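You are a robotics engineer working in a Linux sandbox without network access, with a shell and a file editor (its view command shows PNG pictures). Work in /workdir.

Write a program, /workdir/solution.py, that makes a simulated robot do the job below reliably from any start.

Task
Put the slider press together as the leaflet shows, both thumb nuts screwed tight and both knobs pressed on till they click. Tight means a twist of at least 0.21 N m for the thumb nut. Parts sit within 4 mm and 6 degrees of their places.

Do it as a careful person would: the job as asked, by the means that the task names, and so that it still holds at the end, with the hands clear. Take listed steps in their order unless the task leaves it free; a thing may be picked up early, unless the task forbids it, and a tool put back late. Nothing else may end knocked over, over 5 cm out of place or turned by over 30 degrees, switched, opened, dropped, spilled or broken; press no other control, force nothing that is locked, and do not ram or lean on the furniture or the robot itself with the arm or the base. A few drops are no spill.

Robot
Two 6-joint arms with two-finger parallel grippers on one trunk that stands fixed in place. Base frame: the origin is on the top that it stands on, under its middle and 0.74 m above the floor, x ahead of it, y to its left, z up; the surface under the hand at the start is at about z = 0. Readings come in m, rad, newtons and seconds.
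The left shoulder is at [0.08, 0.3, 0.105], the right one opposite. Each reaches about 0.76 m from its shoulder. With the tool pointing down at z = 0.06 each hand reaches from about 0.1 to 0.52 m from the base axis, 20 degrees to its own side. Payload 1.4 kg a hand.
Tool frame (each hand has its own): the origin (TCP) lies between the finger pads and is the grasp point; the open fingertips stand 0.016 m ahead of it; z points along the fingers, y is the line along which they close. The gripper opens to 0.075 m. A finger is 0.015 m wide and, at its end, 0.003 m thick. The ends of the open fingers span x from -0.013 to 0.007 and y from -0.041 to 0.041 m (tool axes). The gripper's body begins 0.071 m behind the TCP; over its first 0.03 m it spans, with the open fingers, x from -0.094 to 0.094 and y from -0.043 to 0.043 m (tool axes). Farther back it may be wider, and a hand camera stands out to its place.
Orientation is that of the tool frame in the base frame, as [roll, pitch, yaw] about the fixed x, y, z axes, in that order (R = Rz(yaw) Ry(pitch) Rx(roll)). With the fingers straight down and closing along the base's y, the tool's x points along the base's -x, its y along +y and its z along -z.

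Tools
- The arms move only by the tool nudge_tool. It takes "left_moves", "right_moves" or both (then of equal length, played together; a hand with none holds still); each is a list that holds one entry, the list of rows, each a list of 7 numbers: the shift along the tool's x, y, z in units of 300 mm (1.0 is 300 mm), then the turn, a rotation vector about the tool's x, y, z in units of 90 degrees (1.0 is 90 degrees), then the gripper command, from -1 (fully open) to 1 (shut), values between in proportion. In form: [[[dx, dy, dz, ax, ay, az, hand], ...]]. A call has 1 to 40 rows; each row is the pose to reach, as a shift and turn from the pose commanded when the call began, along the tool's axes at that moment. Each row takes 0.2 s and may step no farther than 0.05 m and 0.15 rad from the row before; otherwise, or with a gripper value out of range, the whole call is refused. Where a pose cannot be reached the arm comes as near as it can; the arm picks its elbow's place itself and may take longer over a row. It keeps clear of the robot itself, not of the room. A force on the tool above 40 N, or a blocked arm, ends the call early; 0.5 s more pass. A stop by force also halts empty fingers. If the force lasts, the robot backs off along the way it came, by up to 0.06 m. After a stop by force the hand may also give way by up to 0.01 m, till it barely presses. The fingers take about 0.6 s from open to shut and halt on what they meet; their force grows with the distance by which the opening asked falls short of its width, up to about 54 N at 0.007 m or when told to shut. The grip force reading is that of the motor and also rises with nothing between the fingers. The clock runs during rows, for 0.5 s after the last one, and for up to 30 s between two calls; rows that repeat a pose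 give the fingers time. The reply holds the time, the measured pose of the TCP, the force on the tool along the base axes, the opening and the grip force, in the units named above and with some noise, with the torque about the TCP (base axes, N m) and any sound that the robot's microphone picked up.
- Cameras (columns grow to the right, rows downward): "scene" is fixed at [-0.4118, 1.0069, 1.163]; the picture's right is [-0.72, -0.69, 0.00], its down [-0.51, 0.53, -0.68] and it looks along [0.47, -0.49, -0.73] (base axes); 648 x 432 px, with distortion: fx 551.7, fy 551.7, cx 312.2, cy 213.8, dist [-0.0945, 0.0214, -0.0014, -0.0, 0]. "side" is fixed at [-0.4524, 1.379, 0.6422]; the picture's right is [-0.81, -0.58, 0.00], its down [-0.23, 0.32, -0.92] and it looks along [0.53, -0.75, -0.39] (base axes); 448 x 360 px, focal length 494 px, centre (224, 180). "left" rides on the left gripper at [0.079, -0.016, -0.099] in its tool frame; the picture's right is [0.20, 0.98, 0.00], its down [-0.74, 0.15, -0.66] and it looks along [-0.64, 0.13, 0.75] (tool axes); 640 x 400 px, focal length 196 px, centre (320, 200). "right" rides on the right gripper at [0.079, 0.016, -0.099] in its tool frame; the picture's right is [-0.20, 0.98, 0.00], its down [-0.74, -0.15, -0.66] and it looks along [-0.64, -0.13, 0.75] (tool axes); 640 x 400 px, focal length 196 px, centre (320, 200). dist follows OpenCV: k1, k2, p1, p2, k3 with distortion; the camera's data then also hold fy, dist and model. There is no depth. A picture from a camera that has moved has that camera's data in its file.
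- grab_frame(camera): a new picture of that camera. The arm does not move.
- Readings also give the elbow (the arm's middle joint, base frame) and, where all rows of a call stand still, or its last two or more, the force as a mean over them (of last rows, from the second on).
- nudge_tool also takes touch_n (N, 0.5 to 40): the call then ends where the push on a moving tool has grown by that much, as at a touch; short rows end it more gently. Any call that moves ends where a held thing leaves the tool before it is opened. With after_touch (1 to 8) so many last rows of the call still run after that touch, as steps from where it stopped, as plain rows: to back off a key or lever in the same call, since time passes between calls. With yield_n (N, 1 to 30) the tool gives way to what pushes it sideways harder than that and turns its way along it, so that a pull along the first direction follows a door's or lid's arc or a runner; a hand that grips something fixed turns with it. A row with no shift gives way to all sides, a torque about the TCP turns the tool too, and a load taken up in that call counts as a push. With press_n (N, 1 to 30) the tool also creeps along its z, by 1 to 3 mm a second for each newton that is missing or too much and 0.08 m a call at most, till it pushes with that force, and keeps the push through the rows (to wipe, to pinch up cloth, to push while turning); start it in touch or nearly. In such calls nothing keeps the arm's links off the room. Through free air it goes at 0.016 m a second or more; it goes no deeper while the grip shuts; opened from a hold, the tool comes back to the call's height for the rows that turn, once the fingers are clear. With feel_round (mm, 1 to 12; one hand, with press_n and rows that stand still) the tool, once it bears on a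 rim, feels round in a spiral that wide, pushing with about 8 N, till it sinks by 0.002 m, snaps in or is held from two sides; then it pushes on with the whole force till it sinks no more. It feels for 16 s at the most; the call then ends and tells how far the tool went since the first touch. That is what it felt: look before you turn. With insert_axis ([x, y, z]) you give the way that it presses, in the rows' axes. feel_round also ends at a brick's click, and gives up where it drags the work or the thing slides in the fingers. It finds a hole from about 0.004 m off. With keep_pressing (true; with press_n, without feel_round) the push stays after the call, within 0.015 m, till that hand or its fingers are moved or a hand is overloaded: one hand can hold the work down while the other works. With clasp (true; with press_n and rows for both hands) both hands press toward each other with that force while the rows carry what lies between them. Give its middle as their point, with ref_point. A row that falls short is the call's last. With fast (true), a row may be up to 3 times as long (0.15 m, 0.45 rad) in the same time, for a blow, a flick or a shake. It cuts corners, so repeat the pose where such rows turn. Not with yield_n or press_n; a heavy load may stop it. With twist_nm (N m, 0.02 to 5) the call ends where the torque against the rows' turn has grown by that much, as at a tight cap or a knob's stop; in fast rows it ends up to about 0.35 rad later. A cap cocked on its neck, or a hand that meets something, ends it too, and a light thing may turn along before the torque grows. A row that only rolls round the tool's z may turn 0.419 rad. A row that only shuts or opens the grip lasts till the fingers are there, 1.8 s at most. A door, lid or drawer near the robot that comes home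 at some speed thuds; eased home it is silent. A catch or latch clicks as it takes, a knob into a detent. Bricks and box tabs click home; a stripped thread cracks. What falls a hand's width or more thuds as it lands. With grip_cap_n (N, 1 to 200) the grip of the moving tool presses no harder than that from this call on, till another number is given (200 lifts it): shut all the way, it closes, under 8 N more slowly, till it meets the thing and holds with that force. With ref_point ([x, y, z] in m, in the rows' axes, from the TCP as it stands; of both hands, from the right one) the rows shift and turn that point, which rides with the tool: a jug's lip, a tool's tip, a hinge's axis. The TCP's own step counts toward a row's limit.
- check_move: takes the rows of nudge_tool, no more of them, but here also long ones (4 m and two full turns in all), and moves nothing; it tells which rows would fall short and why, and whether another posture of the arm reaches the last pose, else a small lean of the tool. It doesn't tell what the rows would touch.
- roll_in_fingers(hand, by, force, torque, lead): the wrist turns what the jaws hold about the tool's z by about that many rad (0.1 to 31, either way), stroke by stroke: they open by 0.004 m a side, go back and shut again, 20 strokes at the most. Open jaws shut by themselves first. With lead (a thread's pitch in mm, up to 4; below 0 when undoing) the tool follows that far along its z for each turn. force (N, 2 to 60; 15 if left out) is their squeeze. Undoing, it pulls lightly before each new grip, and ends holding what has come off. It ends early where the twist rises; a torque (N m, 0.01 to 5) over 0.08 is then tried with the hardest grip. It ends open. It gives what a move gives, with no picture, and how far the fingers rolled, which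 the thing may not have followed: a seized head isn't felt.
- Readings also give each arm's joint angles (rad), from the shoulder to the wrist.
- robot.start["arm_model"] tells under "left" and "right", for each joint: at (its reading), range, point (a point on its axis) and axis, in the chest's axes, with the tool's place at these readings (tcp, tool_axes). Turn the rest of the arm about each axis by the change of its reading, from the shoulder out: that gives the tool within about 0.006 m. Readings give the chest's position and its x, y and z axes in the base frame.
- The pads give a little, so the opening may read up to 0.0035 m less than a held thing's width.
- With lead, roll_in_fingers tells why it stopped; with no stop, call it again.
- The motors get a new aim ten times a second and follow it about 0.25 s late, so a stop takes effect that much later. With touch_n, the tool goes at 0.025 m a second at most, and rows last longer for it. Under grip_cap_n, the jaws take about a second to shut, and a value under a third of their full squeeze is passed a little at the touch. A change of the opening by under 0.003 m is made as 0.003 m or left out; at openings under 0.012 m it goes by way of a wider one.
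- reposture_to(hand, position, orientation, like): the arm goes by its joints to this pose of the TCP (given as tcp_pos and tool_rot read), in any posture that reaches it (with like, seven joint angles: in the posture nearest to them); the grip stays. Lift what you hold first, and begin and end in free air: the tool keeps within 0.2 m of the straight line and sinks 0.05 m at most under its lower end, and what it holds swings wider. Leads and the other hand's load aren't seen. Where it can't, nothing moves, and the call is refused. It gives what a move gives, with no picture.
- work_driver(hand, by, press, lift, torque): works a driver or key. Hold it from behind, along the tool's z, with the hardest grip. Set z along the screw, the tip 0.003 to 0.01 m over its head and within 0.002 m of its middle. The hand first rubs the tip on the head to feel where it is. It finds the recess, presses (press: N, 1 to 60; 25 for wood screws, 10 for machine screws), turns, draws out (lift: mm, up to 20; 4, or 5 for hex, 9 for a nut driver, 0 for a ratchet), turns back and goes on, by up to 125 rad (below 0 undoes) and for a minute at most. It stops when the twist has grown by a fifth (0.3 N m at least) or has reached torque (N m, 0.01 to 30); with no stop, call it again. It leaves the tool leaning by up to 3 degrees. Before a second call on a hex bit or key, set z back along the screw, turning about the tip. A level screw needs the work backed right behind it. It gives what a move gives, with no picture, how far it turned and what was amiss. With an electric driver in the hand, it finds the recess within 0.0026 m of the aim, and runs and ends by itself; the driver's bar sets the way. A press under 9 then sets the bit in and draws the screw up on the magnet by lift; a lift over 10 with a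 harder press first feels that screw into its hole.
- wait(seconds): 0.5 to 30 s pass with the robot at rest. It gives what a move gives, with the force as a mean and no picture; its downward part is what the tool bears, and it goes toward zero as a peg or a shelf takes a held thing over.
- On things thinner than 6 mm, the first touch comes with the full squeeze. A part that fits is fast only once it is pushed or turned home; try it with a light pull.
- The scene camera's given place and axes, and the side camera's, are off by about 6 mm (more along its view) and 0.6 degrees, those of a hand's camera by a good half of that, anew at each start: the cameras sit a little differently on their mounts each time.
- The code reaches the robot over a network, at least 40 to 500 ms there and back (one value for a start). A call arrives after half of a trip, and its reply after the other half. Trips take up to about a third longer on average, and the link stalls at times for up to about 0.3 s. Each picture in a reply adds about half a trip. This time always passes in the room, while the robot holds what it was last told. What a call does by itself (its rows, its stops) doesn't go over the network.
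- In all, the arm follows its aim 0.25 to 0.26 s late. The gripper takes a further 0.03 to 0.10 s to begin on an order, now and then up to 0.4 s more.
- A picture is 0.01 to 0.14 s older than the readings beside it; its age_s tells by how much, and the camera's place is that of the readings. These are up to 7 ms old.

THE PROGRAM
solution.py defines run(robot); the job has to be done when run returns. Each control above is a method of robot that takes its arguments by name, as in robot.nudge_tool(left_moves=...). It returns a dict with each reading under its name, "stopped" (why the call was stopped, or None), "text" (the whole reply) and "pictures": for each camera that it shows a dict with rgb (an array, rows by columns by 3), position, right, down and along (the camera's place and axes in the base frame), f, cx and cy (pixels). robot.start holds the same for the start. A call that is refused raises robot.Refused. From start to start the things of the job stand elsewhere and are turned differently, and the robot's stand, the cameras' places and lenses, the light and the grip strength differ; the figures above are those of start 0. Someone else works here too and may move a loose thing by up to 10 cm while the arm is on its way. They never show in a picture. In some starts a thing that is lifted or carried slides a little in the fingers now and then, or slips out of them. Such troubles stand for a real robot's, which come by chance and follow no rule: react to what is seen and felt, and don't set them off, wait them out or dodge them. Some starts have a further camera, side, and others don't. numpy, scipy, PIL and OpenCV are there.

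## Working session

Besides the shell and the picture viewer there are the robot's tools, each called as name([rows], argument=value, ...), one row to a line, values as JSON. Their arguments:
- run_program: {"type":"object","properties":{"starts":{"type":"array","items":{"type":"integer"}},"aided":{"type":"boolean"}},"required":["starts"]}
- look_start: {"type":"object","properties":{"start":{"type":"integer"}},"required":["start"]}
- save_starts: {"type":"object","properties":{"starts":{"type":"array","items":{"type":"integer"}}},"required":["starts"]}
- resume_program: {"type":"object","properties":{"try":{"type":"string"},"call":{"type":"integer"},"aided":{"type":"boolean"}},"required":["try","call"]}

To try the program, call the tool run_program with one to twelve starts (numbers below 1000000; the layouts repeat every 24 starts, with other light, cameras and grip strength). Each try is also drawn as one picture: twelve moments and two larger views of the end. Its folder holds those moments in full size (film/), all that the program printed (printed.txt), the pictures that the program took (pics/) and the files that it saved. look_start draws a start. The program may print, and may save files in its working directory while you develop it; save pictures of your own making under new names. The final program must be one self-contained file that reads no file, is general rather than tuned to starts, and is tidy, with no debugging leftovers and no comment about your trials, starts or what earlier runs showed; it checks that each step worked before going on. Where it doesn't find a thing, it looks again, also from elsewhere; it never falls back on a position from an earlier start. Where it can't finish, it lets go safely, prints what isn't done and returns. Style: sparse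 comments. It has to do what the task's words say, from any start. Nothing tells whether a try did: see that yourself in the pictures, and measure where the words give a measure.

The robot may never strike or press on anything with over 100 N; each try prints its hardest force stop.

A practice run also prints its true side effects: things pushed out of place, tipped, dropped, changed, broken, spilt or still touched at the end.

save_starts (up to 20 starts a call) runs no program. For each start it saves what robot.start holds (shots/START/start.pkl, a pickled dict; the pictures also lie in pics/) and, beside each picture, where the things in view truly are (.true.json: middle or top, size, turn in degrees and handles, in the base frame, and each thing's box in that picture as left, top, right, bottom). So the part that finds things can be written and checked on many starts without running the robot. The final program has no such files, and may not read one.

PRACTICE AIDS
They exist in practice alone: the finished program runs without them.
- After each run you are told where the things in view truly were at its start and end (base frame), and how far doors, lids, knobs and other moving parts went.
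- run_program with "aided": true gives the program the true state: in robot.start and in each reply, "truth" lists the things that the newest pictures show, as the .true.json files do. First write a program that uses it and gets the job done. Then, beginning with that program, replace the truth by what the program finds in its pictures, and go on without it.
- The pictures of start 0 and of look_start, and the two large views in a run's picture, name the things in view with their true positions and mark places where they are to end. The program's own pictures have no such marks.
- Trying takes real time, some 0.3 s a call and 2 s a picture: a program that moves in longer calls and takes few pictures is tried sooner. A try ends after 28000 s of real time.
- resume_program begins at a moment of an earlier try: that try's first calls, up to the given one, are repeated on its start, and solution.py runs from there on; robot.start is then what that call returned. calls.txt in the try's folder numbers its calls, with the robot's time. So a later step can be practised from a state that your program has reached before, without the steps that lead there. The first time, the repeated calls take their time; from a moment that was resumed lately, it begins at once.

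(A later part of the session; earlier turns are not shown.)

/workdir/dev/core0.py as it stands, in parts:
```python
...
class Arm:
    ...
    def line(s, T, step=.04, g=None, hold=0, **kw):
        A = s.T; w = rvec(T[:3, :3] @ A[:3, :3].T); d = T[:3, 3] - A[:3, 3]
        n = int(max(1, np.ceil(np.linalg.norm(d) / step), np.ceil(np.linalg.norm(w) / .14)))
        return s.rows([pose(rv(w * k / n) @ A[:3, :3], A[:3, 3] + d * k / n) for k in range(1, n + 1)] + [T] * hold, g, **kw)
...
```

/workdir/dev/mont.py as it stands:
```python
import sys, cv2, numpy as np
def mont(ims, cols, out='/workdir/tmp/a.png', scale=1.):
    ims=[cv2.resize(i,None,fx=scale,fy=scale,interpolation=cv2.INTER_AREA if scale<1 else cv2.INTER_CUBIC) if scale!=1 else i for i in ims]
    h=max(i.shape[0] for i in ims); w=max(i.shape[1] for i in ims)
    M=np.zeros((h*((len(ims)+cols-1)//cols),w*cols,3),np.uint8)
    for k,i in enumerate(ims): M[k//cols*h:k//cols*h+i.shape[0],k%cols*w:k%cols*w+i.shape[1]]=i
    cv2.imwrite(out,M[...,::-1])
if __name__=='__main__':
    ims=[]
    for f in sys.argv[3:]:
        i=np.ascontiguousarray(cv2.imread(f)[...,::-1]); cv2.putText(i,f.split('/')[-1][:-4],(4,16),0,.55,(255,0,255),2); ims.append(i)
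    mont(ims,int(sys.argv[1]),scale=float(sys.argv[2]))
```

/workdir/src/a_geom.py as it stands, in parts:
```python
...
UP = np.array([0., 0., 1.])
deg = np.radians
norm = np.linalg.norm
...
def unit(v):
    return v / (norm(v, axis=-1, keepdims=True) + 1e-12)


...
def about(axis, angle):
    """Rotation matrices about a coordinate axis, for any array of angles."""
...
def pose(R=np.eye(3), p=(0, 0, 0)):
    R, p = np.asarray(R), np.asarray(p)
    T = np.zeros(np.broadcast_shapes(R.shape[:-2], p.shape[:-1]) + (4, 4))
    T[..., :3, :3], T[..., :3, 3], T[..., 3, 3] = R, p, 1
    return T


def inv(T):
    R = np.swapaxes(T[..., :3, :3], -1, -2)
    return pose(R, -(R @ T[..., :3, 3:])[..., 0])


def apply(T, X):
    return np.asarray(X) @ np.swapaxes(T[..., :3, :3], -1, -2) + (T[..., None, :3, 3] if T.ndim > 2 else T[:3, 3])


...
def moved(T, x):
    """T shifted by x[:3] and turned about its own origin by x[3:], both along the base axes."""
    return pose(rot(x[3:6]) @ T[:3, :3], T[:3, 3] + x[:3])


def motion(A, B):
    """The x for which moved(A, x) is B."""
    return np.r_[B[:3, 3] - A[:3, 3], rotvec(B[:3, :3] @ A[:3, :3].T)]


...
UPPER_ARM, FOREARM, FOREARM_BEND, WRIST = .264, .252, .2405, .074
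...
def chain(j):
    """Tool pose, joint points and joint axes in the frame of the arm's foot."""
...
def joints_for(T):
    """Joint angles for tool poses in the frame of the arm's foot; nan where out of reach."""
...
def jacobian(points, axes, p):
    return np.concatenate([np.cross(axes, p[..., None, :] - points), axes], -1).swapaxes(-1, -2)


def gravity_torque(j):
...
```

View /workdir/tmp/a.png

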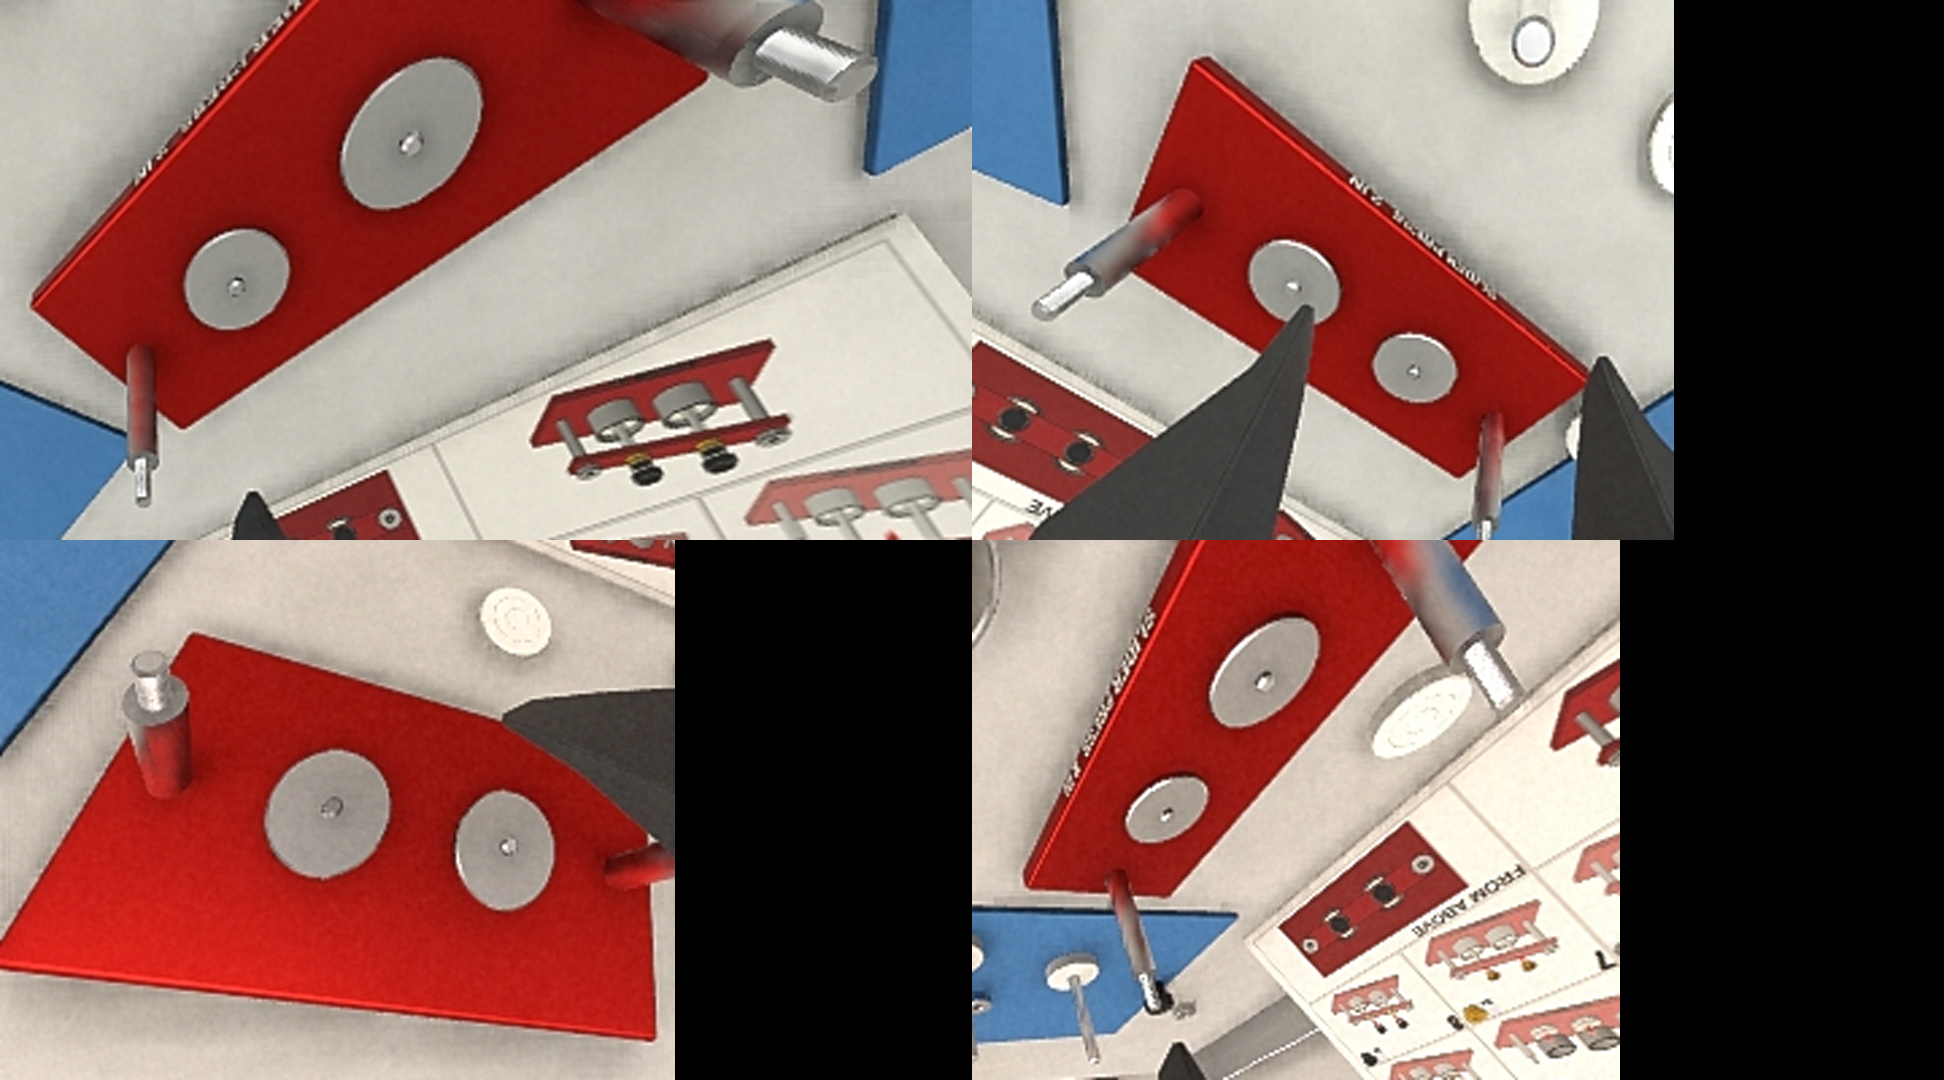

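```bash
cd /workdir/src; cat > b_arm.py <<'E'


# ---------------------------------------------------------------- arms

class Trouble(Exception):
    """A step did not work."""


# What separates the true arm from its readings: foot pose, joint zeros, sag per N m,
# play (swing, lean, roll) and the camera's seat, each with its expected spread.
FOOT, ZERO, SAG, PLAY, SEAT = slice(0, 6), slice(6, 12), slice(12, 16), slice(16, 19), slice(19, 25)
SPREAD = np.r_[[.008] * 3, [.02] * 3, [.03] * 6, .002, .004, .01, .02, [.002, .003, .004], [.004] * 3, [.008] * 3]


class Kinematics:
    def __init__(self, start, name):
        self.name, self.side = name, 1 if name == 'left' else -1
        model = start['arm_model'][name]
        self.foot = pose(p=[model['point'][0][0], model['point'][0][1], 0])
        ends = np.array([self.own_joints(q) for q in np.array(model['range']).T])
        self.low, self.high = ends.min(0), ends.max(0)
        self.error = np.zeros(len(SPREAD))
        self.swung = 0.
        self.j = None
        self.read(start)
        picture = start['pictures'][name]
        U, _, V = np.linalg.svd(np.array([picture['right'], picture['down'], picture['along']]).T)
        self.camera_seat = inv(self.reading) @ pose(U @ V, picture['position'])

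    def own_joints(self, q):
        return np.array([-self.side * q[0], q[1], q[3], q[4], self.side * (q[5] - np.pi / 2), self.side * q[6]])

    def read(self, reply):
        roll, pitch, yaw = reply[self.name + '_tool_rot']
        self.reading = pose(about(2, yaw) @ about(1, pitch) @ about(0, roll), reply[self.name + '_tcp_pos'])
        j = self.own_joints(reply[self.name + '_joint angles'])
        T, points, axes = chain(j)
        weight = np.array([5., 5, 5, 1, 1, 1])
        J = jacobian(points, axes, T[:3, 3]) * weight[:, None]
        j = j + np.linalg.solve(J.T @ J + np.eye(6), J.T @ (weight * motion(self.foot @ T, self.reading)))
        if self.j is not None:
            self.swung = np.clip(self.swung + (j[0] - self.j[0]) / .004, -1, 1)
        self.j = j
        self.width = reply[self.name + '_grip_width']

    @staticmethod
    def slack(j, swung=0.):
        """How each joint answers to its zero, sag and play."""
        torque = gravity_torque(j)
        M = np.zeros(np.shape(j) + (13,))
        M[..., range(6), range(6)] = 1
        M[..., range(1, 5), range(6, 10)] = torque[..., 1:5] - [5, 6, 1, 0]
        M[..., 0, 10] = swung
        M[..., [4, 5], [11, 12]] = np.tanh(torque[..., 4:] / .04)
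        return M

    def true_foot(self):
        return moved(self.foot, self.error[FOOT])

    def true_joints(self, j, swung=0.):
        return j + self.slack(j, swung) @ self.error[6:19]

    def tool_pose(self, j, swung=0.):
        return self.true_foot() @ chain(self.true_joints(j, swung))[0]

    def joints(self, T):
        """The readings at which the tool truly stands at T; nan where it cannot."""
        true = joints_for(inv(self.true_foot()) @ T)
        j = true - self.error[ZERO]
        for _ in range(2):
            j = j + true - self.true_joints(j)
        return j

    def spare(self, j):
        """Distance from the nearest joint limit or from the stretched elbow."""
        low = np.maximum(self.low, [-9, -9, FOREARM_BEND + .25, -9, -9, -9])
        return np.nan_to_num(np.minimum(j - low, self.high - j).min(-1), nan=-1.)

    def camera_in_tool(self):
        return moved(self.camera_seat, self.error[SEAT])

    def camera_pose(self, j, swung):
        """The camera's true pose, and its derivative by the arm's errors."""
        slack, foot = self.slack(j, swung), self.true_foot()
        T, points, axes = chain(j + slack @ self.error[6:19])
        T = foot @ T
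        C = T @ self.camera_in_tool()
        J = np.zeros((6, len(SPREAD)))
        J[:, FOOT] = np.eye(6)
        J[:3, 3:6] = np.cross(np.eye(3), C[:3, 3] - foot[:3, 3]).T
        J[:, 6:19] = jacobian(apply(foot, points), axes @ foot[:3, :3].T, C[:3, 3]) @ slack
        J[:, SEAT] = np.kron(np.eye(2), T[:3, :3])
        return C, J
E
cat > c_vision.py <<'E'


# ---------------------------------------------------------------- pictures

def sample(image, uv):
    uv = uv.astype(np.float32)
    return cv2.remap(image, uv[..., 0], uv[..., 1], cv2.INTER_LINEAR, borderMode=cv2.BORDER_CONSTANT)


def ramp(x, a, b):
    return np.clip((x - a) / (b - a), 0, 1)


def colour_map(rgb, colour):
    r, g, b = np.moveaxis(rgb, -1, 0)
    if colour == 'red':
        return ramp((r - np.maximum(g, b)) / (r + 20), .2, .45)
    if colour == 'blue':
        return ramp((b - r) / (b + 20), .2, .4)
    if colour == 'yellow':
        return ramp((np.minimum(r, 1.4 * g) - b) / (r + 20), .3, .55) * ramp(g / (r + 1), .4, .55)
    if colour == 'black':
        return ramp(rgb.max(-1), 125, 85) * ramp(rgb.max(-1) - rgb.min(-1), 45, 25)


class View:
    """A picture from a hand camera, with the camera's pose in the base frame."""

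    def __init__(self, arm, picture):
        self.arm, self.j, self.swung, self.width = arm, arm.j.copy(), arm.swung, arm.width
        self.raw = np.asarray(picture['rgb'])
        self.f, self.centre = picture['f'], np.array([picture['cx'], picture['cy']]) - .5
        self.rgb = cv2.GaussianBlur(self.raw.astype(np.float32), (0, 0), .7)
        self.free = np.ones(self.raw.shape[:2], np.float32)
        self.maps = {}
        self.deviation = np.zeros(6)
        self.update()

    def update(self):
        C, self.by_error = self.arm.camera_pose(self.j, self.swung)
        self.C = moved(C, self.deviation)
        self.eye = self.C[:3, 3]

    def map(self, colour):
        if colour not in self.maps:
            self.maps[colour] = colour_map(self.rgb, colour).astype(np.float32)
        return self.maps[colour]

    def project(self, X):
        Y = (X - self.eye) @ self.C[:3, :3]
        return np.where(Y[..., 2:] > .02, self.f * Y[..., :2] / np.maximum(Y[..., 2:], .02) + self.centre, -99)

    def sees(self, X):
        return sample(self.free, self.project(X).reshape(1, -1, 2)).reshape(X.shape[:-1]) > .99

    def rays(self, uv):
        return np.concatenate([(uv - self.centre) / self.f, np.ones(uv.shape[:-1] + (1,))], -1) @ self.C[:3, :3].T

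    def find_edges(self, X, outward, reach, colour=None, inside=True):
        """Looks across a predicted outline for its edge; gives offsets, strengths and picture normals."""
        uv, n = self.project(X), unit((outward @ self.C[:3, :3])[:, :2])
        s = np.arange(-reach - 3, reach + 3.01, .5)
        grid = uv[:, None] + n[:, None] * s[:, None]
        rgb, free = sample(self.rgb, grid), sample(self.free, grid)
        slope = norm(rgb[:, 7:-5] - rgb[:, 5:-7], axis=2)
        valid = (free[:, :-12] > .99) & (free[:, 12:] > .99)
        seen = valid[:, valid.shape[1] // 2].copy()
        if colour:
            m = sample(self.map(colour), grid)
            m = m if inside else 1 - m
            valid &= np.minimum(m[:, :-12], m[:, 2:-10]) - np.maximum(m[:, 12:], m[:, 10:-2]) > .4
        valid[:, 1:-1] &= (slope[:, 1:-1] >= slope[:, :-2]) & (slope[:, 1:-1] >= slope[:, 2:])
        valid[:, [0, -1]] = False
        s = s[6:-6]
        best = np.argmax(valid * slope * np.exp(-.5 * (s / reach) ** 2), 1)
        i, k = np.arange(len(X)), np.clip(best, 1, len(s) - 2)
        a, b, c = slope[i, k - 1], slope[i, k], slope[i, k + 1]
        offset = s[k] + .25 * np.clip((a - c) / np.minimum(a - 2 * b + c, -1e-6), -1, 1)
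        return uv + n * offset[:, None], n, b * valid[i, best], seen

    def misfit(self, X, uv, n):
        """Distances of projected points from their edges, and the derivative by each point."""
        Y = (X - self.eye) @ self.C[:3, :3]
        z = np.maximum(Y[:, 2:], .02)
        r = np.sum((self.f * Y[:, :2] / z + self.centre - uv) * n, 1)
        return r, self.f / z * np.c_[n, -np.sum(n * Y[:, :2] / z, 1)] @ self.C[:3, :3].T


def by_motion(gradient, X, origin):
    return np.c_[gradient, np.cross(X - origin, gradient)]


# ---------------------------------------------------------------- outlines
# An outline is a set of points on a thing's visible edges, with the direction across each edge.

def across(X, tangent, outward, eye):
    m = unit(np.cross(X - eye, tangent))
    return m * np.sign(np.sum(m * outward, -1, keepdims=True))


def slab_outline(half, z0, z1, rounding, eye, step):
    corners = np.array([[1, -1], [1, 1], [-1, 1], [-1, -1]]) * (np.array(half) - rounding)
    points, normals = [], []
    for a, b in zip(corners, np.roll(corners, -1, 0)):
        t = np.r_[unit(b - a), 0]
        out = np.cross(t, UP)
        facing = (eye[:2] - a) @ out[:2] > 0
        s = np.linspace(.04, .96, max(2, round(norm(b - a) / step)))[:, None]
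        X = np.c_[a + (b - a) * s, np.full(len(s), z0 + rounding if facing else z1 - rounding)]
        m = across(X, t, out + (-UP if facing else UP), eye)
        points.append(X + rounding * m)
        normals.append(m)
    return np.vstack(points), np.vstack(normals)


def circle_outline(centre, radius, eye, n=24):
    a = (np.arange(n) + .5) * 2 * np.pi / n
    out = np.c_[np.cos(a), np.sin(a), 0 * a]
    X = centre + radius * out
    return X, across(X, np.cross(UP, out), out, eye)
E
cat > d_calib.py <<'E'


# ---------------------------------------------------------------- calibration

BASE_HALF, BASE_TOP, BASE_ROUNDING = (.065, .13), .02, .003
PAD_Y, PAD_RADIUS, PAD_TOP = .042, .0245, .026
BOARD_HALF, BOARD_TOP, BOARD_ROUNDING = .1375, .008, .0015
PICTURE_SPREAD = np.r_[[.0005] * 3, [.002] * 3]


class Landmark:
    """The press base or a board: x, y, yaw and how far it is from being square."""

    def __init__(self, colour, x, y, yaw):
        self.colour, self.state = colour, np.array([x, y, yaw, 0.])

    @property
    def T(self):
        return pose(about(2, self.state[2]), [*self.state[:2], 0])

    @property
    def half(self):
        return np.array(BASE_HALF) if self.colour == 'red' else BOARD_HALF + self.state[3] * np.array([1, -1])

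    def outlines(self, eye):
        if self.colour == 'blue':
            return [(*slab_outline(self.half, 0, BOARD_TOP, BOARD_ROUNDING, eye, .015), True)]
        pads = [(*circle_outline([0, y, PAD_TOP], PAD_RADIUS, eye), False) for y in (-PAD_Y, PAD_Y)]
        return [(*slab_outline(BASE_HALF, 0, BASE_TOP, BASE_ROUNDING, eye, .008), True)] + pads

    def match(self, view, reach):
        T, found = self.T, []
        for X, m, inside in self.outlines(apply(inv(T), view.eye)):
            uv, n, strength, _ = view.find_edges(apply(T, X), m @ T[:3, :3].T, reach, self.colour, inside)
            good = (strength > 8) & (norm(apply(T, X) - view.eye, axis=1) < .7)
            found.append((X[good], uv[good], n[good]))
        return [np.vstack(part) for part in zip(*found)]

    def misfit(self, view, X, uv, n):
        """Edge distances with their derivatives by the camera's pose and by the own state."""
        T = self.T
        W = apply(T, X)
        r, g = view.misfit(W, uv, n)
        own = by_motion(g, W, T[:3, 3])[:, [0, 1, 5]]
        stretch = np.sum(g @ T[:3, :3] * X * [1, -1, 0], 1) / BOARD_HALF * (self.colour == 'blue')
        return r, -by_motion(g, W, view.eye), np.c_[own, stretch]


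class TableGrid:
    def __init__(self, step):
        self.step = step
        self.xy = np.stack(np.meshgrid(np.arange(-.1, .8, step), np.arange(-.9, 1., step), indexing='ij'), -1)

    def at(self, z):
        return np.concatenate([self.xy, np.full(self.xy.shape[:2] + (1,), z)], -1)

    def vote(self, views, image_of, z):
        """The mean of a picture quantity over the views that see each point at height z."""
        X, total, weight = self.at(z), 0, 0
        for view in views:
            uv = view.project(X)
            w = sample(view.free, uv) * ramp(norm(X - view.eye, axis=-1), .65, .3)
            total, weight = total + w * sample(image_of(view), uv), weight + w
        return (total / np.maximum(weight, .3)).astype(np.float32), weight


def find_landmarks(views):
    grid, marks = TableGrid(.008), []
    k = np.arange(-28, 29) * grid.step
    offsets = np.stack(np.meshgrid(k, k, indexing='ij'), -1)
    for colour, half, z, count in (('red', BASE_HALF, BASE_TOP, 1), ('blue', [BOARD_HALF] * 2, BOARD_TOP, 2)):
        votes = grid.vote(views, lambda v: v.map(colour), z)[0]
        yaws, scores = deg(np.arange(-90, 90, 4)), []
        for yaw in yaws:
            beyond = (np.abs(offsets @ about(2, yaw)[:2, :2]) - half).max(-1)
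            inner, band = beyond < 0, (beyond > 0) & (beyond < .03)
            scores.append(cv2.filter2D(votes, -1, (inner / inner.sum() - .7 * band / band.sum()).astype(np.float32),
                                       borderType=cv2.BORDER_CONSTANT))
        scores = np.array(scores)
        for _ in range(count):
            a, i, j = np.unravel_index(scores.argmax(), scores.shape)
            if scores[a, i, j] > .25:
                marks.append(Landmark(colour, *grid.xy[i, j], yaws[a]))
            scores[:, norm(grid.xy - grid.xy[i, j], axis=-1) < .25] = 0
    return marks


def calibrate(arms, marks, views, reaches):
    """Fits both arms' errors and the landmarks' places to the edges in all views."""
    n = len(SPREAD)
    size = 2 * n + 4 * len(marks)
    for reach in reaches:
        matches = [[mark.match(view, reach) for mark in marks] for view in views]
        noise = max(.4, reach / 5)
        for _ in range(3):
            H = np.diag(np.r_[SPREAD, SPREAD, [.05, .05, .2, .003] * len(marks)] ** -2.)
            b = -H @ np.r_[arms[0].error, arms[1].error, np.zeros(size - 2 * n)]
            own = []
            for view, found in zip(views, matches):
                rows, first = [], n * arms.index(view.arm)
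                for k, (mark, edges) in enumerate(zip(marks, found)):
                    r, by_camera, by_mark = mark.misfit(view, *edges)
                    J = np.zeros((len(r), size + 7))
                    J[:, first:first + n] = by_camera @ view.by_error
                    J[:, 2 * n + 4 * k:2 * n + 4 * k + 4] = by_mark
                    J[:, size:] = np.c_[by_camera, -r]
                    rows.append(J / (2 * np.hypot(noise, r))[:, None])
                J = np.vstack(rows)
                M = J.T @ J
                M[size:-1, size:-1] += np.diag(PICTURE_SPREAD ** -2.)
                M[size:-1, -1] -= view.deviation / PICTURE_SPREAD ** 2
                S = np.linalg.solve(M[size:-1, size:-1], M[size:-1])
                M = M[:size] - M[:size, size:-1] @ S
                H, b = H + M[:, :size], b + M[:, -1]
                own.append(S)
            x = np.linalg.solve(H, b)
            for k, arm in enumerate(arms):
                arm.error += x[k * n:(k + 1) * n]
            for k, mark in enumerate(marks):
                step = x[2 * n + 4 * k:2 * n + 4 * k + 4]
                mark.state += step
                for found in matches:
                    found[k][0] *= 1 + step[3] * np.array([1, -1, 0]) / BOARD_HALF
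            for view, S in zip(views, own):
                view.deviation += S[:, -1] - S[:, :size] @ x
                view.update()
    return matches
E
cd ../dev; cat > lib.py <<'E'
import glob,pickle,sys,time,types
import numpy as np
np.set_printoptions(precision=2,suppress=True,linewidth=220)
src=''.join(open(f).read() for f in sorted(glob.glob('/workdir/src/[a-y]_*.py')))
open('/workdir/tmp/all.py','w').write(src)
sys.path.insert(0,'/workdir/tmp')
import all as S
from all import *
from mont import mont
def gripmask(ims):
    m=np.percentile(np.array([i.max(2) for i in ims]),80,axis=0)<105
    m=cv2.morphologyEx(m.astype(np.uint8),cv2.MORPH_CLOSE,np.ones((5,5)))
    free=1-cv2.dilate(m,np.ones((5,5))); free[:2]=free[-2:]=0; free[:,:2]=free[:,-2:]=0
    return free.astype(np.float32)
def load_old(run):
    D=pickle.load(open(f'/workdir/runs/{run}/log.pkl','rb'))
    arms=[Kinematics(D['start'],h) for h in('left','right')]; views=[]
    for l in D['log']:
        a=arms[l['hand']=='right']; a.read(l['r']); views.append(View(a,l['pic']))
    for a in arms:
        m=gripmask([v.raw for v in views if v.arm is a])
        for v in views:
            if v.arm is a: v.free=m
    return D,arms,views
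E
cat > t_cal.py <<'E'
from lib import *
from scipy.optimize import minimize
sets=[]
for run in('005_start12','005_start17','007_start20'):
    D,arms,views=load_old(run); t=time.time()
    marks=find_landmarks(views); print([(m.colour,m.state) for m in marks],time.time()-t)
    mt=calibrate(arms,marks,views,(30,20,12,6,3,3)); print(time.time()-t)
    print([(m.colour,np.round(m.state*[1e3,1e3,57.3,1e3],1)) for m in marks])
    for a in arms:
        e=a.error; print(' foot',e[:3]*1e3,np.degrees(e[3:6]),'zero',np.degrees(e[ZERO]),'sag',np.degrees(e[SAG]),'play',np.degrees(e[PLAY]),'seat',e[19:22]*1e3,np.degrees(e[22:]))
    d=np.array([v.deviation for v in views]); print(' dev',d[:,:3].std(0)*1e3,np.degrees(d[:,3:].std(0)))
    sets.append((arms,marks,views))
def cost(show=False):
    tot=0;rs=[]
    for arms,marks,views in sets:
        mt=calibrate(arms,marks,views,(3,))
        for v,f in zip(views,mt):
            for m,e in zip(marks,f):
                r,_,_=m.misfit(v,*e); X=e[0]
                W=apply(m.T,X); near=np.abs(X[:,2])<.005
                kind=np.where(near,0,1)+(0 if m.colour=='red' else 3)+(X[:,2]>.0225)
                _,g=v.misfit(W,*e[1:])
                rs.append(np.c_[r,kind,g@m.T[:3,:3],X])
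    return np.vstack(rs)
for it in range(6):
    R=cost(); r=R[:,0];k=R[:,1];g=R[:,2:5];X=R[:,5:]; w=1/np.hypot(.3,r)
    rad=unit(np.c_[X[:,0],X[:,1]-np.sign(X[:,1])*S.PAD_Y,0*r])
    out=norm(g,axis=1)
    J=np.c_[(k==1)*g[:,2],(k<2)*(out-np.abs(g).sum(1)),(k==2)*g[:,1]*np.sign(X[:,1]),(k==2)*np.sum(g*rad,1),(k==2)*g[:,2],(k>2)*(out-np.abs(g).sum(1)),k<2,k==2,k>2]
    x=np.linalg.lstsq(J[:,:6]*w[:,None],-r*w,rcond=None)[0]*1.5
    S.BASE_TOP+=x[0];S.BASE_ROUNDING+=x[1];S.PAD_Y+=x[2];S.PAD_RADIUS+=x[3];S.PAD_TOP+=x[4];S.BOARD_ROUNDING+=x[5]
    print(np.median(abs(r)).round(3),1e3*np.array([S.BASE_TOP,S.BASE_ROUNDING,S.PAD_Y,S.PAD_RADIUS,S.PAD_TOP,S.BOARD_ROUNDING]),'bias by kind',np.array([np.median(r[k==i]) for i in range(5)]))
for arms,marks,views in sets:
    print([(m.colour,np.round(m.state*[1e3,1e3,57.3,1e3],1)) for m in marks])
    for a in arms:
        e=a.error; print(' foot',e[:3]*1e3,np.degrees(e[3:6]),'zero',np.degrees(e[ZERO]),'sag',np.degrees(e[SAG]),'play',np.degrees(e[PLAY]),'seat',e[19:22]*1e3,np.degrees(e[22:]))
    d=np.array([v.deviation for v in views]); print(' dev',d[:,:3].std(0)*1e3,np.degrees(d[:,3:].std(0)))
E
python3 t_cal.py
```

```text
[('red', array([ 0.36,  0.06, -0.03,  0.  ])), ('blue', array([ 0.39, -0.24, -0.03,  0.  ])), ('blue', array([0.38, 0.38, 0.03, 0.  ]))] 0.44112491607666016
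2.2869184017181396
[('red', array([363.5,  44. ,  -1. ,   0. ])), ('blue', array([ 397.1, -260. ,    1. ,    2.9])), ('blue', array([399.1, 359.9,  -1. ,   3. ]))]
 foot [-1.96  0.71  0.54] [-0.31 -1.21 -0.22] zero [-0.49  1.88 -1.32 -1.35 -0.56 -1.45] sag [-0.01  0.09  0.29  0.17] play [-0.11  0.15  0.1 ] seat [ 0.9  -0.06  6.  ] [0.07 0.12 0.1 ]
 foot [ 1.97 -0.71  3.16] [ 0.26 -1.65 -0.2 ] zero [-0.46  1.33  0.53  0.4  -0.96  2.32] sag [0.02 0.1  0.38 0.95] play [-0.08  0.06 -0.01] seat [2.22 1.86 2.93] [ 0.15  0.38 -0.21]
 dev [0.18 0.22 0.18] [0.05 0.05 0.06]
[('red', array([0.31, 0.01, 0.03, 0.  ])), ('blue', array([ 0.31, -0.32,  0.24,  0.  ])), ('blue', array([0.34, 0.28, 0.1 , 0.  ]))] 0.43213319778442383
2.263301134109497
[('red', array([301.9,   0.7,   0.1,   0. ])), ('blue', array([ 301.9, -330.5,   13.5,    3.2])), ('blue', array([336.3, 298.9,   2.8,   3.7]))]
 foot [0.08 1.58 0.73] [-0.39 -1.33  0.08] zero [ 0.18  1.92 -0.95  2.89 -0.12 -1.83] sag [0.01 0.17 0.35 1.22] play [-0.1   0.02  0.04] seat [1.92 0.81 3.95] [0.11 0.2  0.1 ]
 foot [-0.08 -1.57 -0.23] [ 0.39 -1.38 -0.06] zero [-0.14  1.03 -0.06  1.64  0.17  0.43] sag [-0.02  0.18  0.24  1.54] play [-0.11  0.   -0.03] seat [ 2.37 -1.94  1.21] [-0.16 -0.02  0.03]
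 dev [0.22 0.24 0.19] [0.05 0.05 0.05]
[('red', array([ 0.36,  0.04, -0.03,  0.  ])), ('blue', array([ 0.32, -0.29,  0.24,  0.  ])), ('blue', array([ 0.39,  0.37, -1.5 ,  0.  ]))] 0.26082873344421387
0.9906516075134277
[('red', array([351.7,  53.4,   0.5,   0. ])), ('blue', array([ 317.2, -280.7,   16.4,    2.7])), ('blue', array([376.8, 371.9, -89.5,  -1.1]))]
 foot [1.27 1.78 3.9 ] [ 0.35 -1.51  0.24] zero [ 0.55  1.06  1.24  1.07 -0.72 -2.39] sag [-0.03 -0.02  0.13  0.48] play [-0.08  0.11  0.02] seat [ 2.24  0.16 -0.58] [ 0.01 -0.18  0.16]
 foot [-1.27 -1.79  2.23] [-0.04 -1.14  0.03] zero [0.06 0.44 0.42 0.05 1.42 0.41] sag [0.05 0.   0.09 0.21] play [0.06 0.04 0.17] seat [-1.25  4.23  0.03] [-0.   -0.2  -0.15]
 dev [0.09 0.18 0.07] [0.03 0.03 0.04]
0.329 [20.19  4.23 42.45 26.04 24.53  1.13] bias by kind [ 0.53  0.23 -0.72 -0.05 -0.14]
0.22 [20.52  5.27 42.33 26.12 24.26  0.89] bias by kind [ 0.45  0.11 -0.08 -0.02 -0.09]
0.198 [20.66  5.92 42.27 26.15 24.08  0.79] bias by kind [ 0.31  0.08 -0.05  0.   -0.05]
0.18 [20.73  6.32 42.23 26.15 23.96  0.82] bias by kind [ 0.24  0.06 -0.04  0.02 -0.01]
0.168 [20.76  6.57 42.2  26.14 23.88  0.92] bias by kind [ 0.16  0.05 -0.04  0.03  0.01]
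0.162 [20.77  6.73 42.18 26.13 23.83  1.05] bias by kind [ 0.11  0.04 -0.04  0.03  0.02]
[('red', array([361.1,  44.5,  -0.9,   0. ])), ('blue', array([ 395.6, -259.1,    1.1,    2.6])), ('blue', array([396.3, 359.9,  -0.9,   2.7]))]
 foot [-1.82 -0.36 -1.2 ] [ 0.02 -0.83 -0.21] zero [-0.48  0.81 -0.63 -1.48 -0.61 -1.37] sag [ 0.01  0.08  0.12 -0.12] play [-0.09  0.14  0.13] seat [ 0.93 -0.27  4.72] [ 0.04 -0.01  0.1 ]
 foot [ 1.82  0.36 -0.68] [-0.09 -1.43 -0.18] zero [-0.4   0.83  0.45  0.58 -0.91  2.33] sag [0.03 0.1  0.2  0.64] play [-0.08  0.05  0.08] seat [2.47 1.85 0.82] [ 0.17  0.24 -0.21]
 dev [0.18 0.18 0.15] [0.05 0.04 0.07]
[('red', array([299.2,   1. ,   0.2,   0. ])), ('blue', array([ 299.9, -330.2,   13.7,    2.6])), ('blue', array([333.2, 299.4,   2.8,   2.6]))]
 foot [ 0.12 -0.15 -3.27] [ 0.04 -0.84  0.06] zero [ 0.13  0.84 -0.58  2.98 -0.16 -1.78] sag [0.02 0.1  0.15 0.75] play [-0.11  0.02  0.11] seat [1.55 1.27 1.21] [0.16 0.09 0.08]
 foot [-0.12  0.15 -1.91] [-0.05 -0.76 -0.03] zero [-0.08  0.21  0.44  1.46  0.24  0.42] sag [0.01 0.13 0.04 0.99] play [-0.09 -0.01  0.11] seat [ 3.   -1.87 -1.72] [-0.14 -0.27  0.03]
 dev [0.17 0.18 0.14] [0.04 0.04 0.06]
[('red', array([350.6,  54.7,   0.7,   0. ])), ('blue', array([ 317.1, -279. ,   16.6,    2.6])), ('blue', array([376.7, 371.3, -89.4,  -2.4]))]
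 foot [1.58 0.77 0.47] [ 0.2  -1.18  0.29] zero [ 0.65  0.6   1.09  1.71 -0.66 -2.36] sag [-0.   -0.02  0.23  0.53] play [-0.06  0.13  0.02] seat [ 1.1   0.07 -1.07] [ 0.   -0.11  0.16]
 foot [-1.58 -0.77  1.76] [-0.25 -1.04  0.05] zero [0.11 0.63 0.1  0.23 1.49 0.5 ] sag [ 0.02 -0.    0.11  0.31] play [0.02 0.07 0.1 ] seat [-1.16  4.08 -0.44] [-0.03 -0.2  -0.16]
 dev [0.08 0.11 0.05] [0.03 0.02 0.04]
```

```bash
cd /workdir/dev; cat > t_geo.py <<'E'
from lib import *
sets=[]
for run in('005_start12','005_start17','007_start20'):
    D,arms,views=load_old(run); marks=find_landmarks(views); calibrate(arms,marks,views,(30,20,12,6,3)); sets.append((arms,marks,views))
# free geometry: top (hx,hy,z), bottom (hx,hy,z), rounding, pad y,r,z, board rounding, board grow, px bias, cx, cy, f
g=np.array([.065,.13,.02,.065,.13,0.,.004,.0422,.026,.024,.001,0,0,0,0,0])
def outl(mark,eye,g):
    if mark.colour=='blue': return [(*slab_outline(mark.half+g[11],0,BOARD_TOP,g[10],eye,.015),True)]
    h=np.array(BASE_HALF); X,m=slab_outline(BASE_HALF,0,.02,.004,eye,.008)
    X=X-.004*m; bot=X[:,2]<.01
    X=X*np.c_[(np.where(bot[:,None],g[3:5],g[0:2])-g[6])/(h-.004),0*bot]; X[:,2]=np.where(bot,g[5]+g[6],g[2]-g[6])
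    return [(X+g[6]*m,m,True)]+[(*circle_outline([0,y,g[9]],g[8],eye),False) for y in(-g[7],g[7])]
Landmark.outlines=lambda s,eye:outl(s,eye,g)
n=len(SPREAD)
for it in range(5):
    H=np.eye(len(g))*1e3; b=np.zeros(len(g)); allr=[]
    for arms,marks,views in sets:
        for v in views: v.f=196.4+g[15]*1e3; v.centre=np.array([319.5,199.5])+g[13:15]*1e3
        calibrate(arms,marks,views,(3,)); size=2*n+4*len(marks)
        Hs=np.zeros((size+len(g),)*2); Hs[:size,:size]=np.diag(np.r_[SPREAD,SPREAD,[.05,.05,.2,.003]*len(marks)]**-2.); bs=np.zeros(len(Hs))
        bs[:size]=-Hs[:size,:size]@np.r_[arms[0].error,arms[1].error,np.zeros(size-2*n)]
        for v in views:
            rows=[]
            for k,m in enumerate(marks):
                T=m.T; eye=apply(inv(T),v.eye); O=outl(m,eye,g); Os=[outl(m,eye,g+1e-6*e) for e in np.eye(len(g))[:12]]
                for i,(X,mm,ins) in enumerate(O):
                    uv,nn,st,_=v.find_edges(apply(T,X),mm@T[:3,:3].T,3,m.colour,ins); ok=(st>8)&(norm(apply(T,X)-v.eye,axis=1)<.7)
                    r,bc,bm=m.misfit(v,X[ok],uv[ok],nn[ok]); r=r+g[12]*1e3*(1 if ins else -1)*0
                    gr=v.misfit(apply(T,X[ok]),uv[ok],nn[ok])[1]@T[:3,:3]
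                    J=np.zeros((len(r),size+len(g)+7)); f=n*arms.index(v.arm); J[:,f:f+n]=bc@v.by_error; J[:,2*n+4*k:2*n+4*k+4]=bm
                    for p in range(12): J[:,size+p]=np.sum(gr*(Os[p][i][0]-X)[ok],1)/1e-6
                    J[:,size+13:size+15]=nn[ok]*1e3; J[:,size+15]=np.sum(nn[ok]*(uv[ok]-v.centre),1)/196.4*1e3
                    J[:,-7:]=np.c_[bc,-r]; rows.append(J/(2*np.hypot(.4,r))[:,None]); allr.append(r)
            J=np.vstack(rows); M=J.T@J; M[-7:-1,-7:-1]+=np.diag(PICTURE_SPREAD**-2.); M[-7:-1,-1]-=v.deviation/PICTURE_SPREAD**2
            M=M[:-7]-M[:-7,-7:-1]@np.linalg.solve(M[-7:-1,-7:-1],M[-7:-1]); Hs+=M[:,:-7]; bs+=M[:,-1]
        K=np.linalg.solve(Hs[:size,:size],np.c_[Hs[:size,size:],bs[:size]])
        H+=Hs[size:,size:]-Hs[size:,:size]@K[:,:-1]; b+=bs[size:]-Hs[size:,:size]@K[:,-1]
    for p in map(int,sys.argv[1:]): H[p,p]+=1e16
    g+=np.linalg.solve(H,b); print(np.median(np.abs(np.concatenate(allr))).round(3),g*1e3)
print(np.sqrt(np.diag(np.linalg.inv(H)))*1e3)
for arms,marks,views in sets:
    print([(m.colour,np.round(m.state*[1e3,1e3,57.3,1e3],1)) for m in marks],norm(marks[1].state[:2]-marks[2].state[:2]))
    for a in arms:
        e=a.error; print(' foot',e[:3]*1e3,np.degrees(e[3:6]),'zero',np.degrees(e[ZERO]),'sag',np.degrees(e[SAG]),'play',np.degrees(e[PLAY]),'seat',e[19:22]*1e3,np.degrees(e[22:]))
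print(np.hypot(.01,.617),np.hypot(.035,.627),np.hypot(.067,.648))
E
python3 t_geo.py 11 12
```

```text
0.235 [ 64.74 129.69  18.53  64.37 129.26   2.19   2.9   41.97  25.9   23.97   2.33  -0.     0.    -0.01   0.07  -0.1 ]
0.135 [ 64.67 129.6   18.2   64.18 129.12   2.71   2.49  41.93  25.92  23.97   2.63   0.     0.    -0.     0.05  -0.13]
0.126 [ 64.65 129.57  18.17  64.14 129.12   2.81   2.44  41.93  25.93  23.95   2.72   0.     0.    -0.     0.05  -0.13]
0.126 [ 64.65 129.56  18.17  64.13 129.14   2.85   2.41  41.94  25.95  23.94   2.73   0.     0.    -0.     0.04  -0.13]
0.126 [ 64.65 129.55  18.17  64.13 129.15   2.86   2.41  41.94  25.95  23.94   2.74   0.     0.    -0.     0.03  -0.14]
[0.08 0.11 0.25 0.09 0.11 0.35 0.51 0.04 0.03 0.07 0.16 0.   0.   0.07 0.15 0.13]
[('red', array([359.6,  44.5,  -0.9,   0. ])), ('blue', array([ 394.2, -258.1,    1.2,    2.3])), ('blue', array([394.7, 358.5,  -1. ,   2.4]))] 0.6166098973156563
 foot [-1.76 -1.3  -0.53] [ 0.06 -0.58 -0.22] zero [-0.48  0.36 -0.12 -1.61 -0.65 -1.33] sag [ 0.03  0.04  0.14 -0.05] play [-0.09  0.14  0.09] seat [-0.12 -0.46  4.98] [-0.01  0.03  0.11]
 foot [ 1.76  1.3  -1.74] [-0.22 -1.16 -0.16] zero [-0.37  0.49  0.54  0.69 -0.91  2.28] sag [0.03 0.07 0.18 0.54] play [-0.09  0.05  0.07] seat [1.62 1.72 0.36] [ 0.16  0.25 -0.2 ]
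[('red', array([298. ,   1.2,   0.2,   0. ])), ('blue', array([ 299.2, -328.7,   13.7,    2.4])), ('blue', array([331.9, 298.5,   2.8,   2.4]))] 0.6280567233746123
 foot [ 0.2  -1.3  -3.51] [ 0.16 -0.59  0.06] zero [ 0.14  0.34 -0.15  2.89 -0.2  -1.73] sag [0.03 0.06 0.13 0.56] play [-0.11  0.04  0.1 ] seat [0.47 1.25 0.8 ] [0.13 0.16 0.09]
 foot [-0.2   1.3  -1.74] [-0.08 -0.52 -0.02] zero [-0.05 -0.13  0.84  1.34  0.23  0.4 ] sag [0.03 0.08 0.07 0.92] play [-0.1  -0.01  0.1 ] seat [ 2.07 -1.86 -1.75] [-0.13 -0.25  0.03]
[('red', array([349.3,  54.7,   0.7,   0. ])), ('blue', array([ 316.3, -277.6,   16.6,    2.5])), ('blue', array([375.4, 369.7, -89.3,  -2.4]))] 0.6500360338813407
 foot [ 1.53 -0.38 -2.37] [ 0.18 -1.13  0.28] zero [ 0.63  0.38  0.89  2.03 -0.62 -2.27] sag [ 0.04 -0.02  0.1   0.36] play [-0.07  0.09  0.04] seat [ 0.19  0.19 -1.13] [ 0.01 -0.13  0.16]
 foot [-1.53  0.38 -0.48] [-0.27 -0.95  0.05] zero [0.11 0.38 0.05 0.46 1.55 0.52] sag [ 0.04 -0.01  0.13  0.31] play [0.01 0.07 0.11] seat [-1.74  3.98 -0.46] [-0.01 -0.21 -0.16]
0.6170810319560956 0.6279761141954365 0.6514545264252909
```

```bash
cd /workdir/src; python3 - <<'E'
s=open('d_calib.py').read()
s=s.replace("BASE_HALF, BASE_TOP, BASE_ROUNDING = (.065, .13), .02, .003","BASE_HALF, BASE_BOTTOM, BASE_TOP, ROUNDING = (.0645, .1294), .003, .0182, .0026")
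s=s.replace(".042, .0245, .026",".042, .026, .024").replace("BOARD_HALF, BOARD_TOP, BOARD_ROUNDING = .1375, .008, .0015","BOARD_HALF, BOARD_TOP = .1375, .008")
s=s.replace("BOARD_ROUNDING","ROUNDING").replace("BASE_HALF, 0, BASE_TOP, BASE_ROUNDING","BASE_HALF, BASE_BOTTOM, BASE_TOP, ROUNDING")
open('d_calib.py','w').write(s)
E
cd ../dev; cat > t_carve.py <<'E'
from lib import *
D,arms,views=load_old('007_start20'); marks=find_landmarks(views); calibrate(arms,marks,views,(30,20,12,6,3,3))
free=[v.free for v in views if v.arm is arms[1]][0]; freeL=views[0].free
g=np.stack(np.meshgrid(np.arange(-.12,.11,.0015),np.arange(-.085,.0851,.0015),np.arange(-.17,.03,.0015),indexing='ij'),-1).astype(np.float32)
ims=[]
for sel in(slice(0,15),slice(15,30)):
    cnt=np.zeros(g.shape[:3],np.int16)
    for e in [e for e in D['extra'] if e['kind']=='other'][sel]:
        for a in arms: a.read(e['r'])
        v=View(arms[1],e['pic']); T=arms[0].tool_pose(arms[0].j,arms[0].swung)
        bg=((v.raw.max(2)>135)*free).astype(np.float32)
        cnt+=(sample(bg,v.project(apply(T,g.reshape(g.shape[0],-1,3))))>.6).reshape(cnt.shape)
    occ=cnt<1
    for ax,(a,b) in ((1,(0,2)),(0,(1,2)),(2,(0,1))):
        o=occ if ax!=2 else occ[:,:,(g[0,0,:,2]>-.1)]
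        im=(255-np.clip(o.sum(ax)*5+60*o.any(ax),0,255)).astype(np.uint8).T; im=cv2.cvtColor(cv2.resize(im,None,fx=4,fy=4,interpolation=0),cv2.COLOR_GRAY2RGB)
        for t in np.arange(-.16,.12,.02):
            x=int((t-g[0,0,0,a])/.0015*4+2); y=int((t-g[0,0,0,b])/.0015*4+2); c=(255,0,0) if abs(t)<1e-6 else (120,180,255)
            cv2.line(im,(x,0),(x,999),c,1); cv2.line(im,(0,y),(999,y),c,1); cv2.putText(im,'%d'%round(t*1e3),(x,12),0,.4,(255,0,255)); cv2.putText(im,'%d'%round(t*1e3),(0,y),0,.4,(255,0,255))
        ims.append(im)
mont(ims,3)
E
python3 t_carve.py
```

```text
(no output)
```

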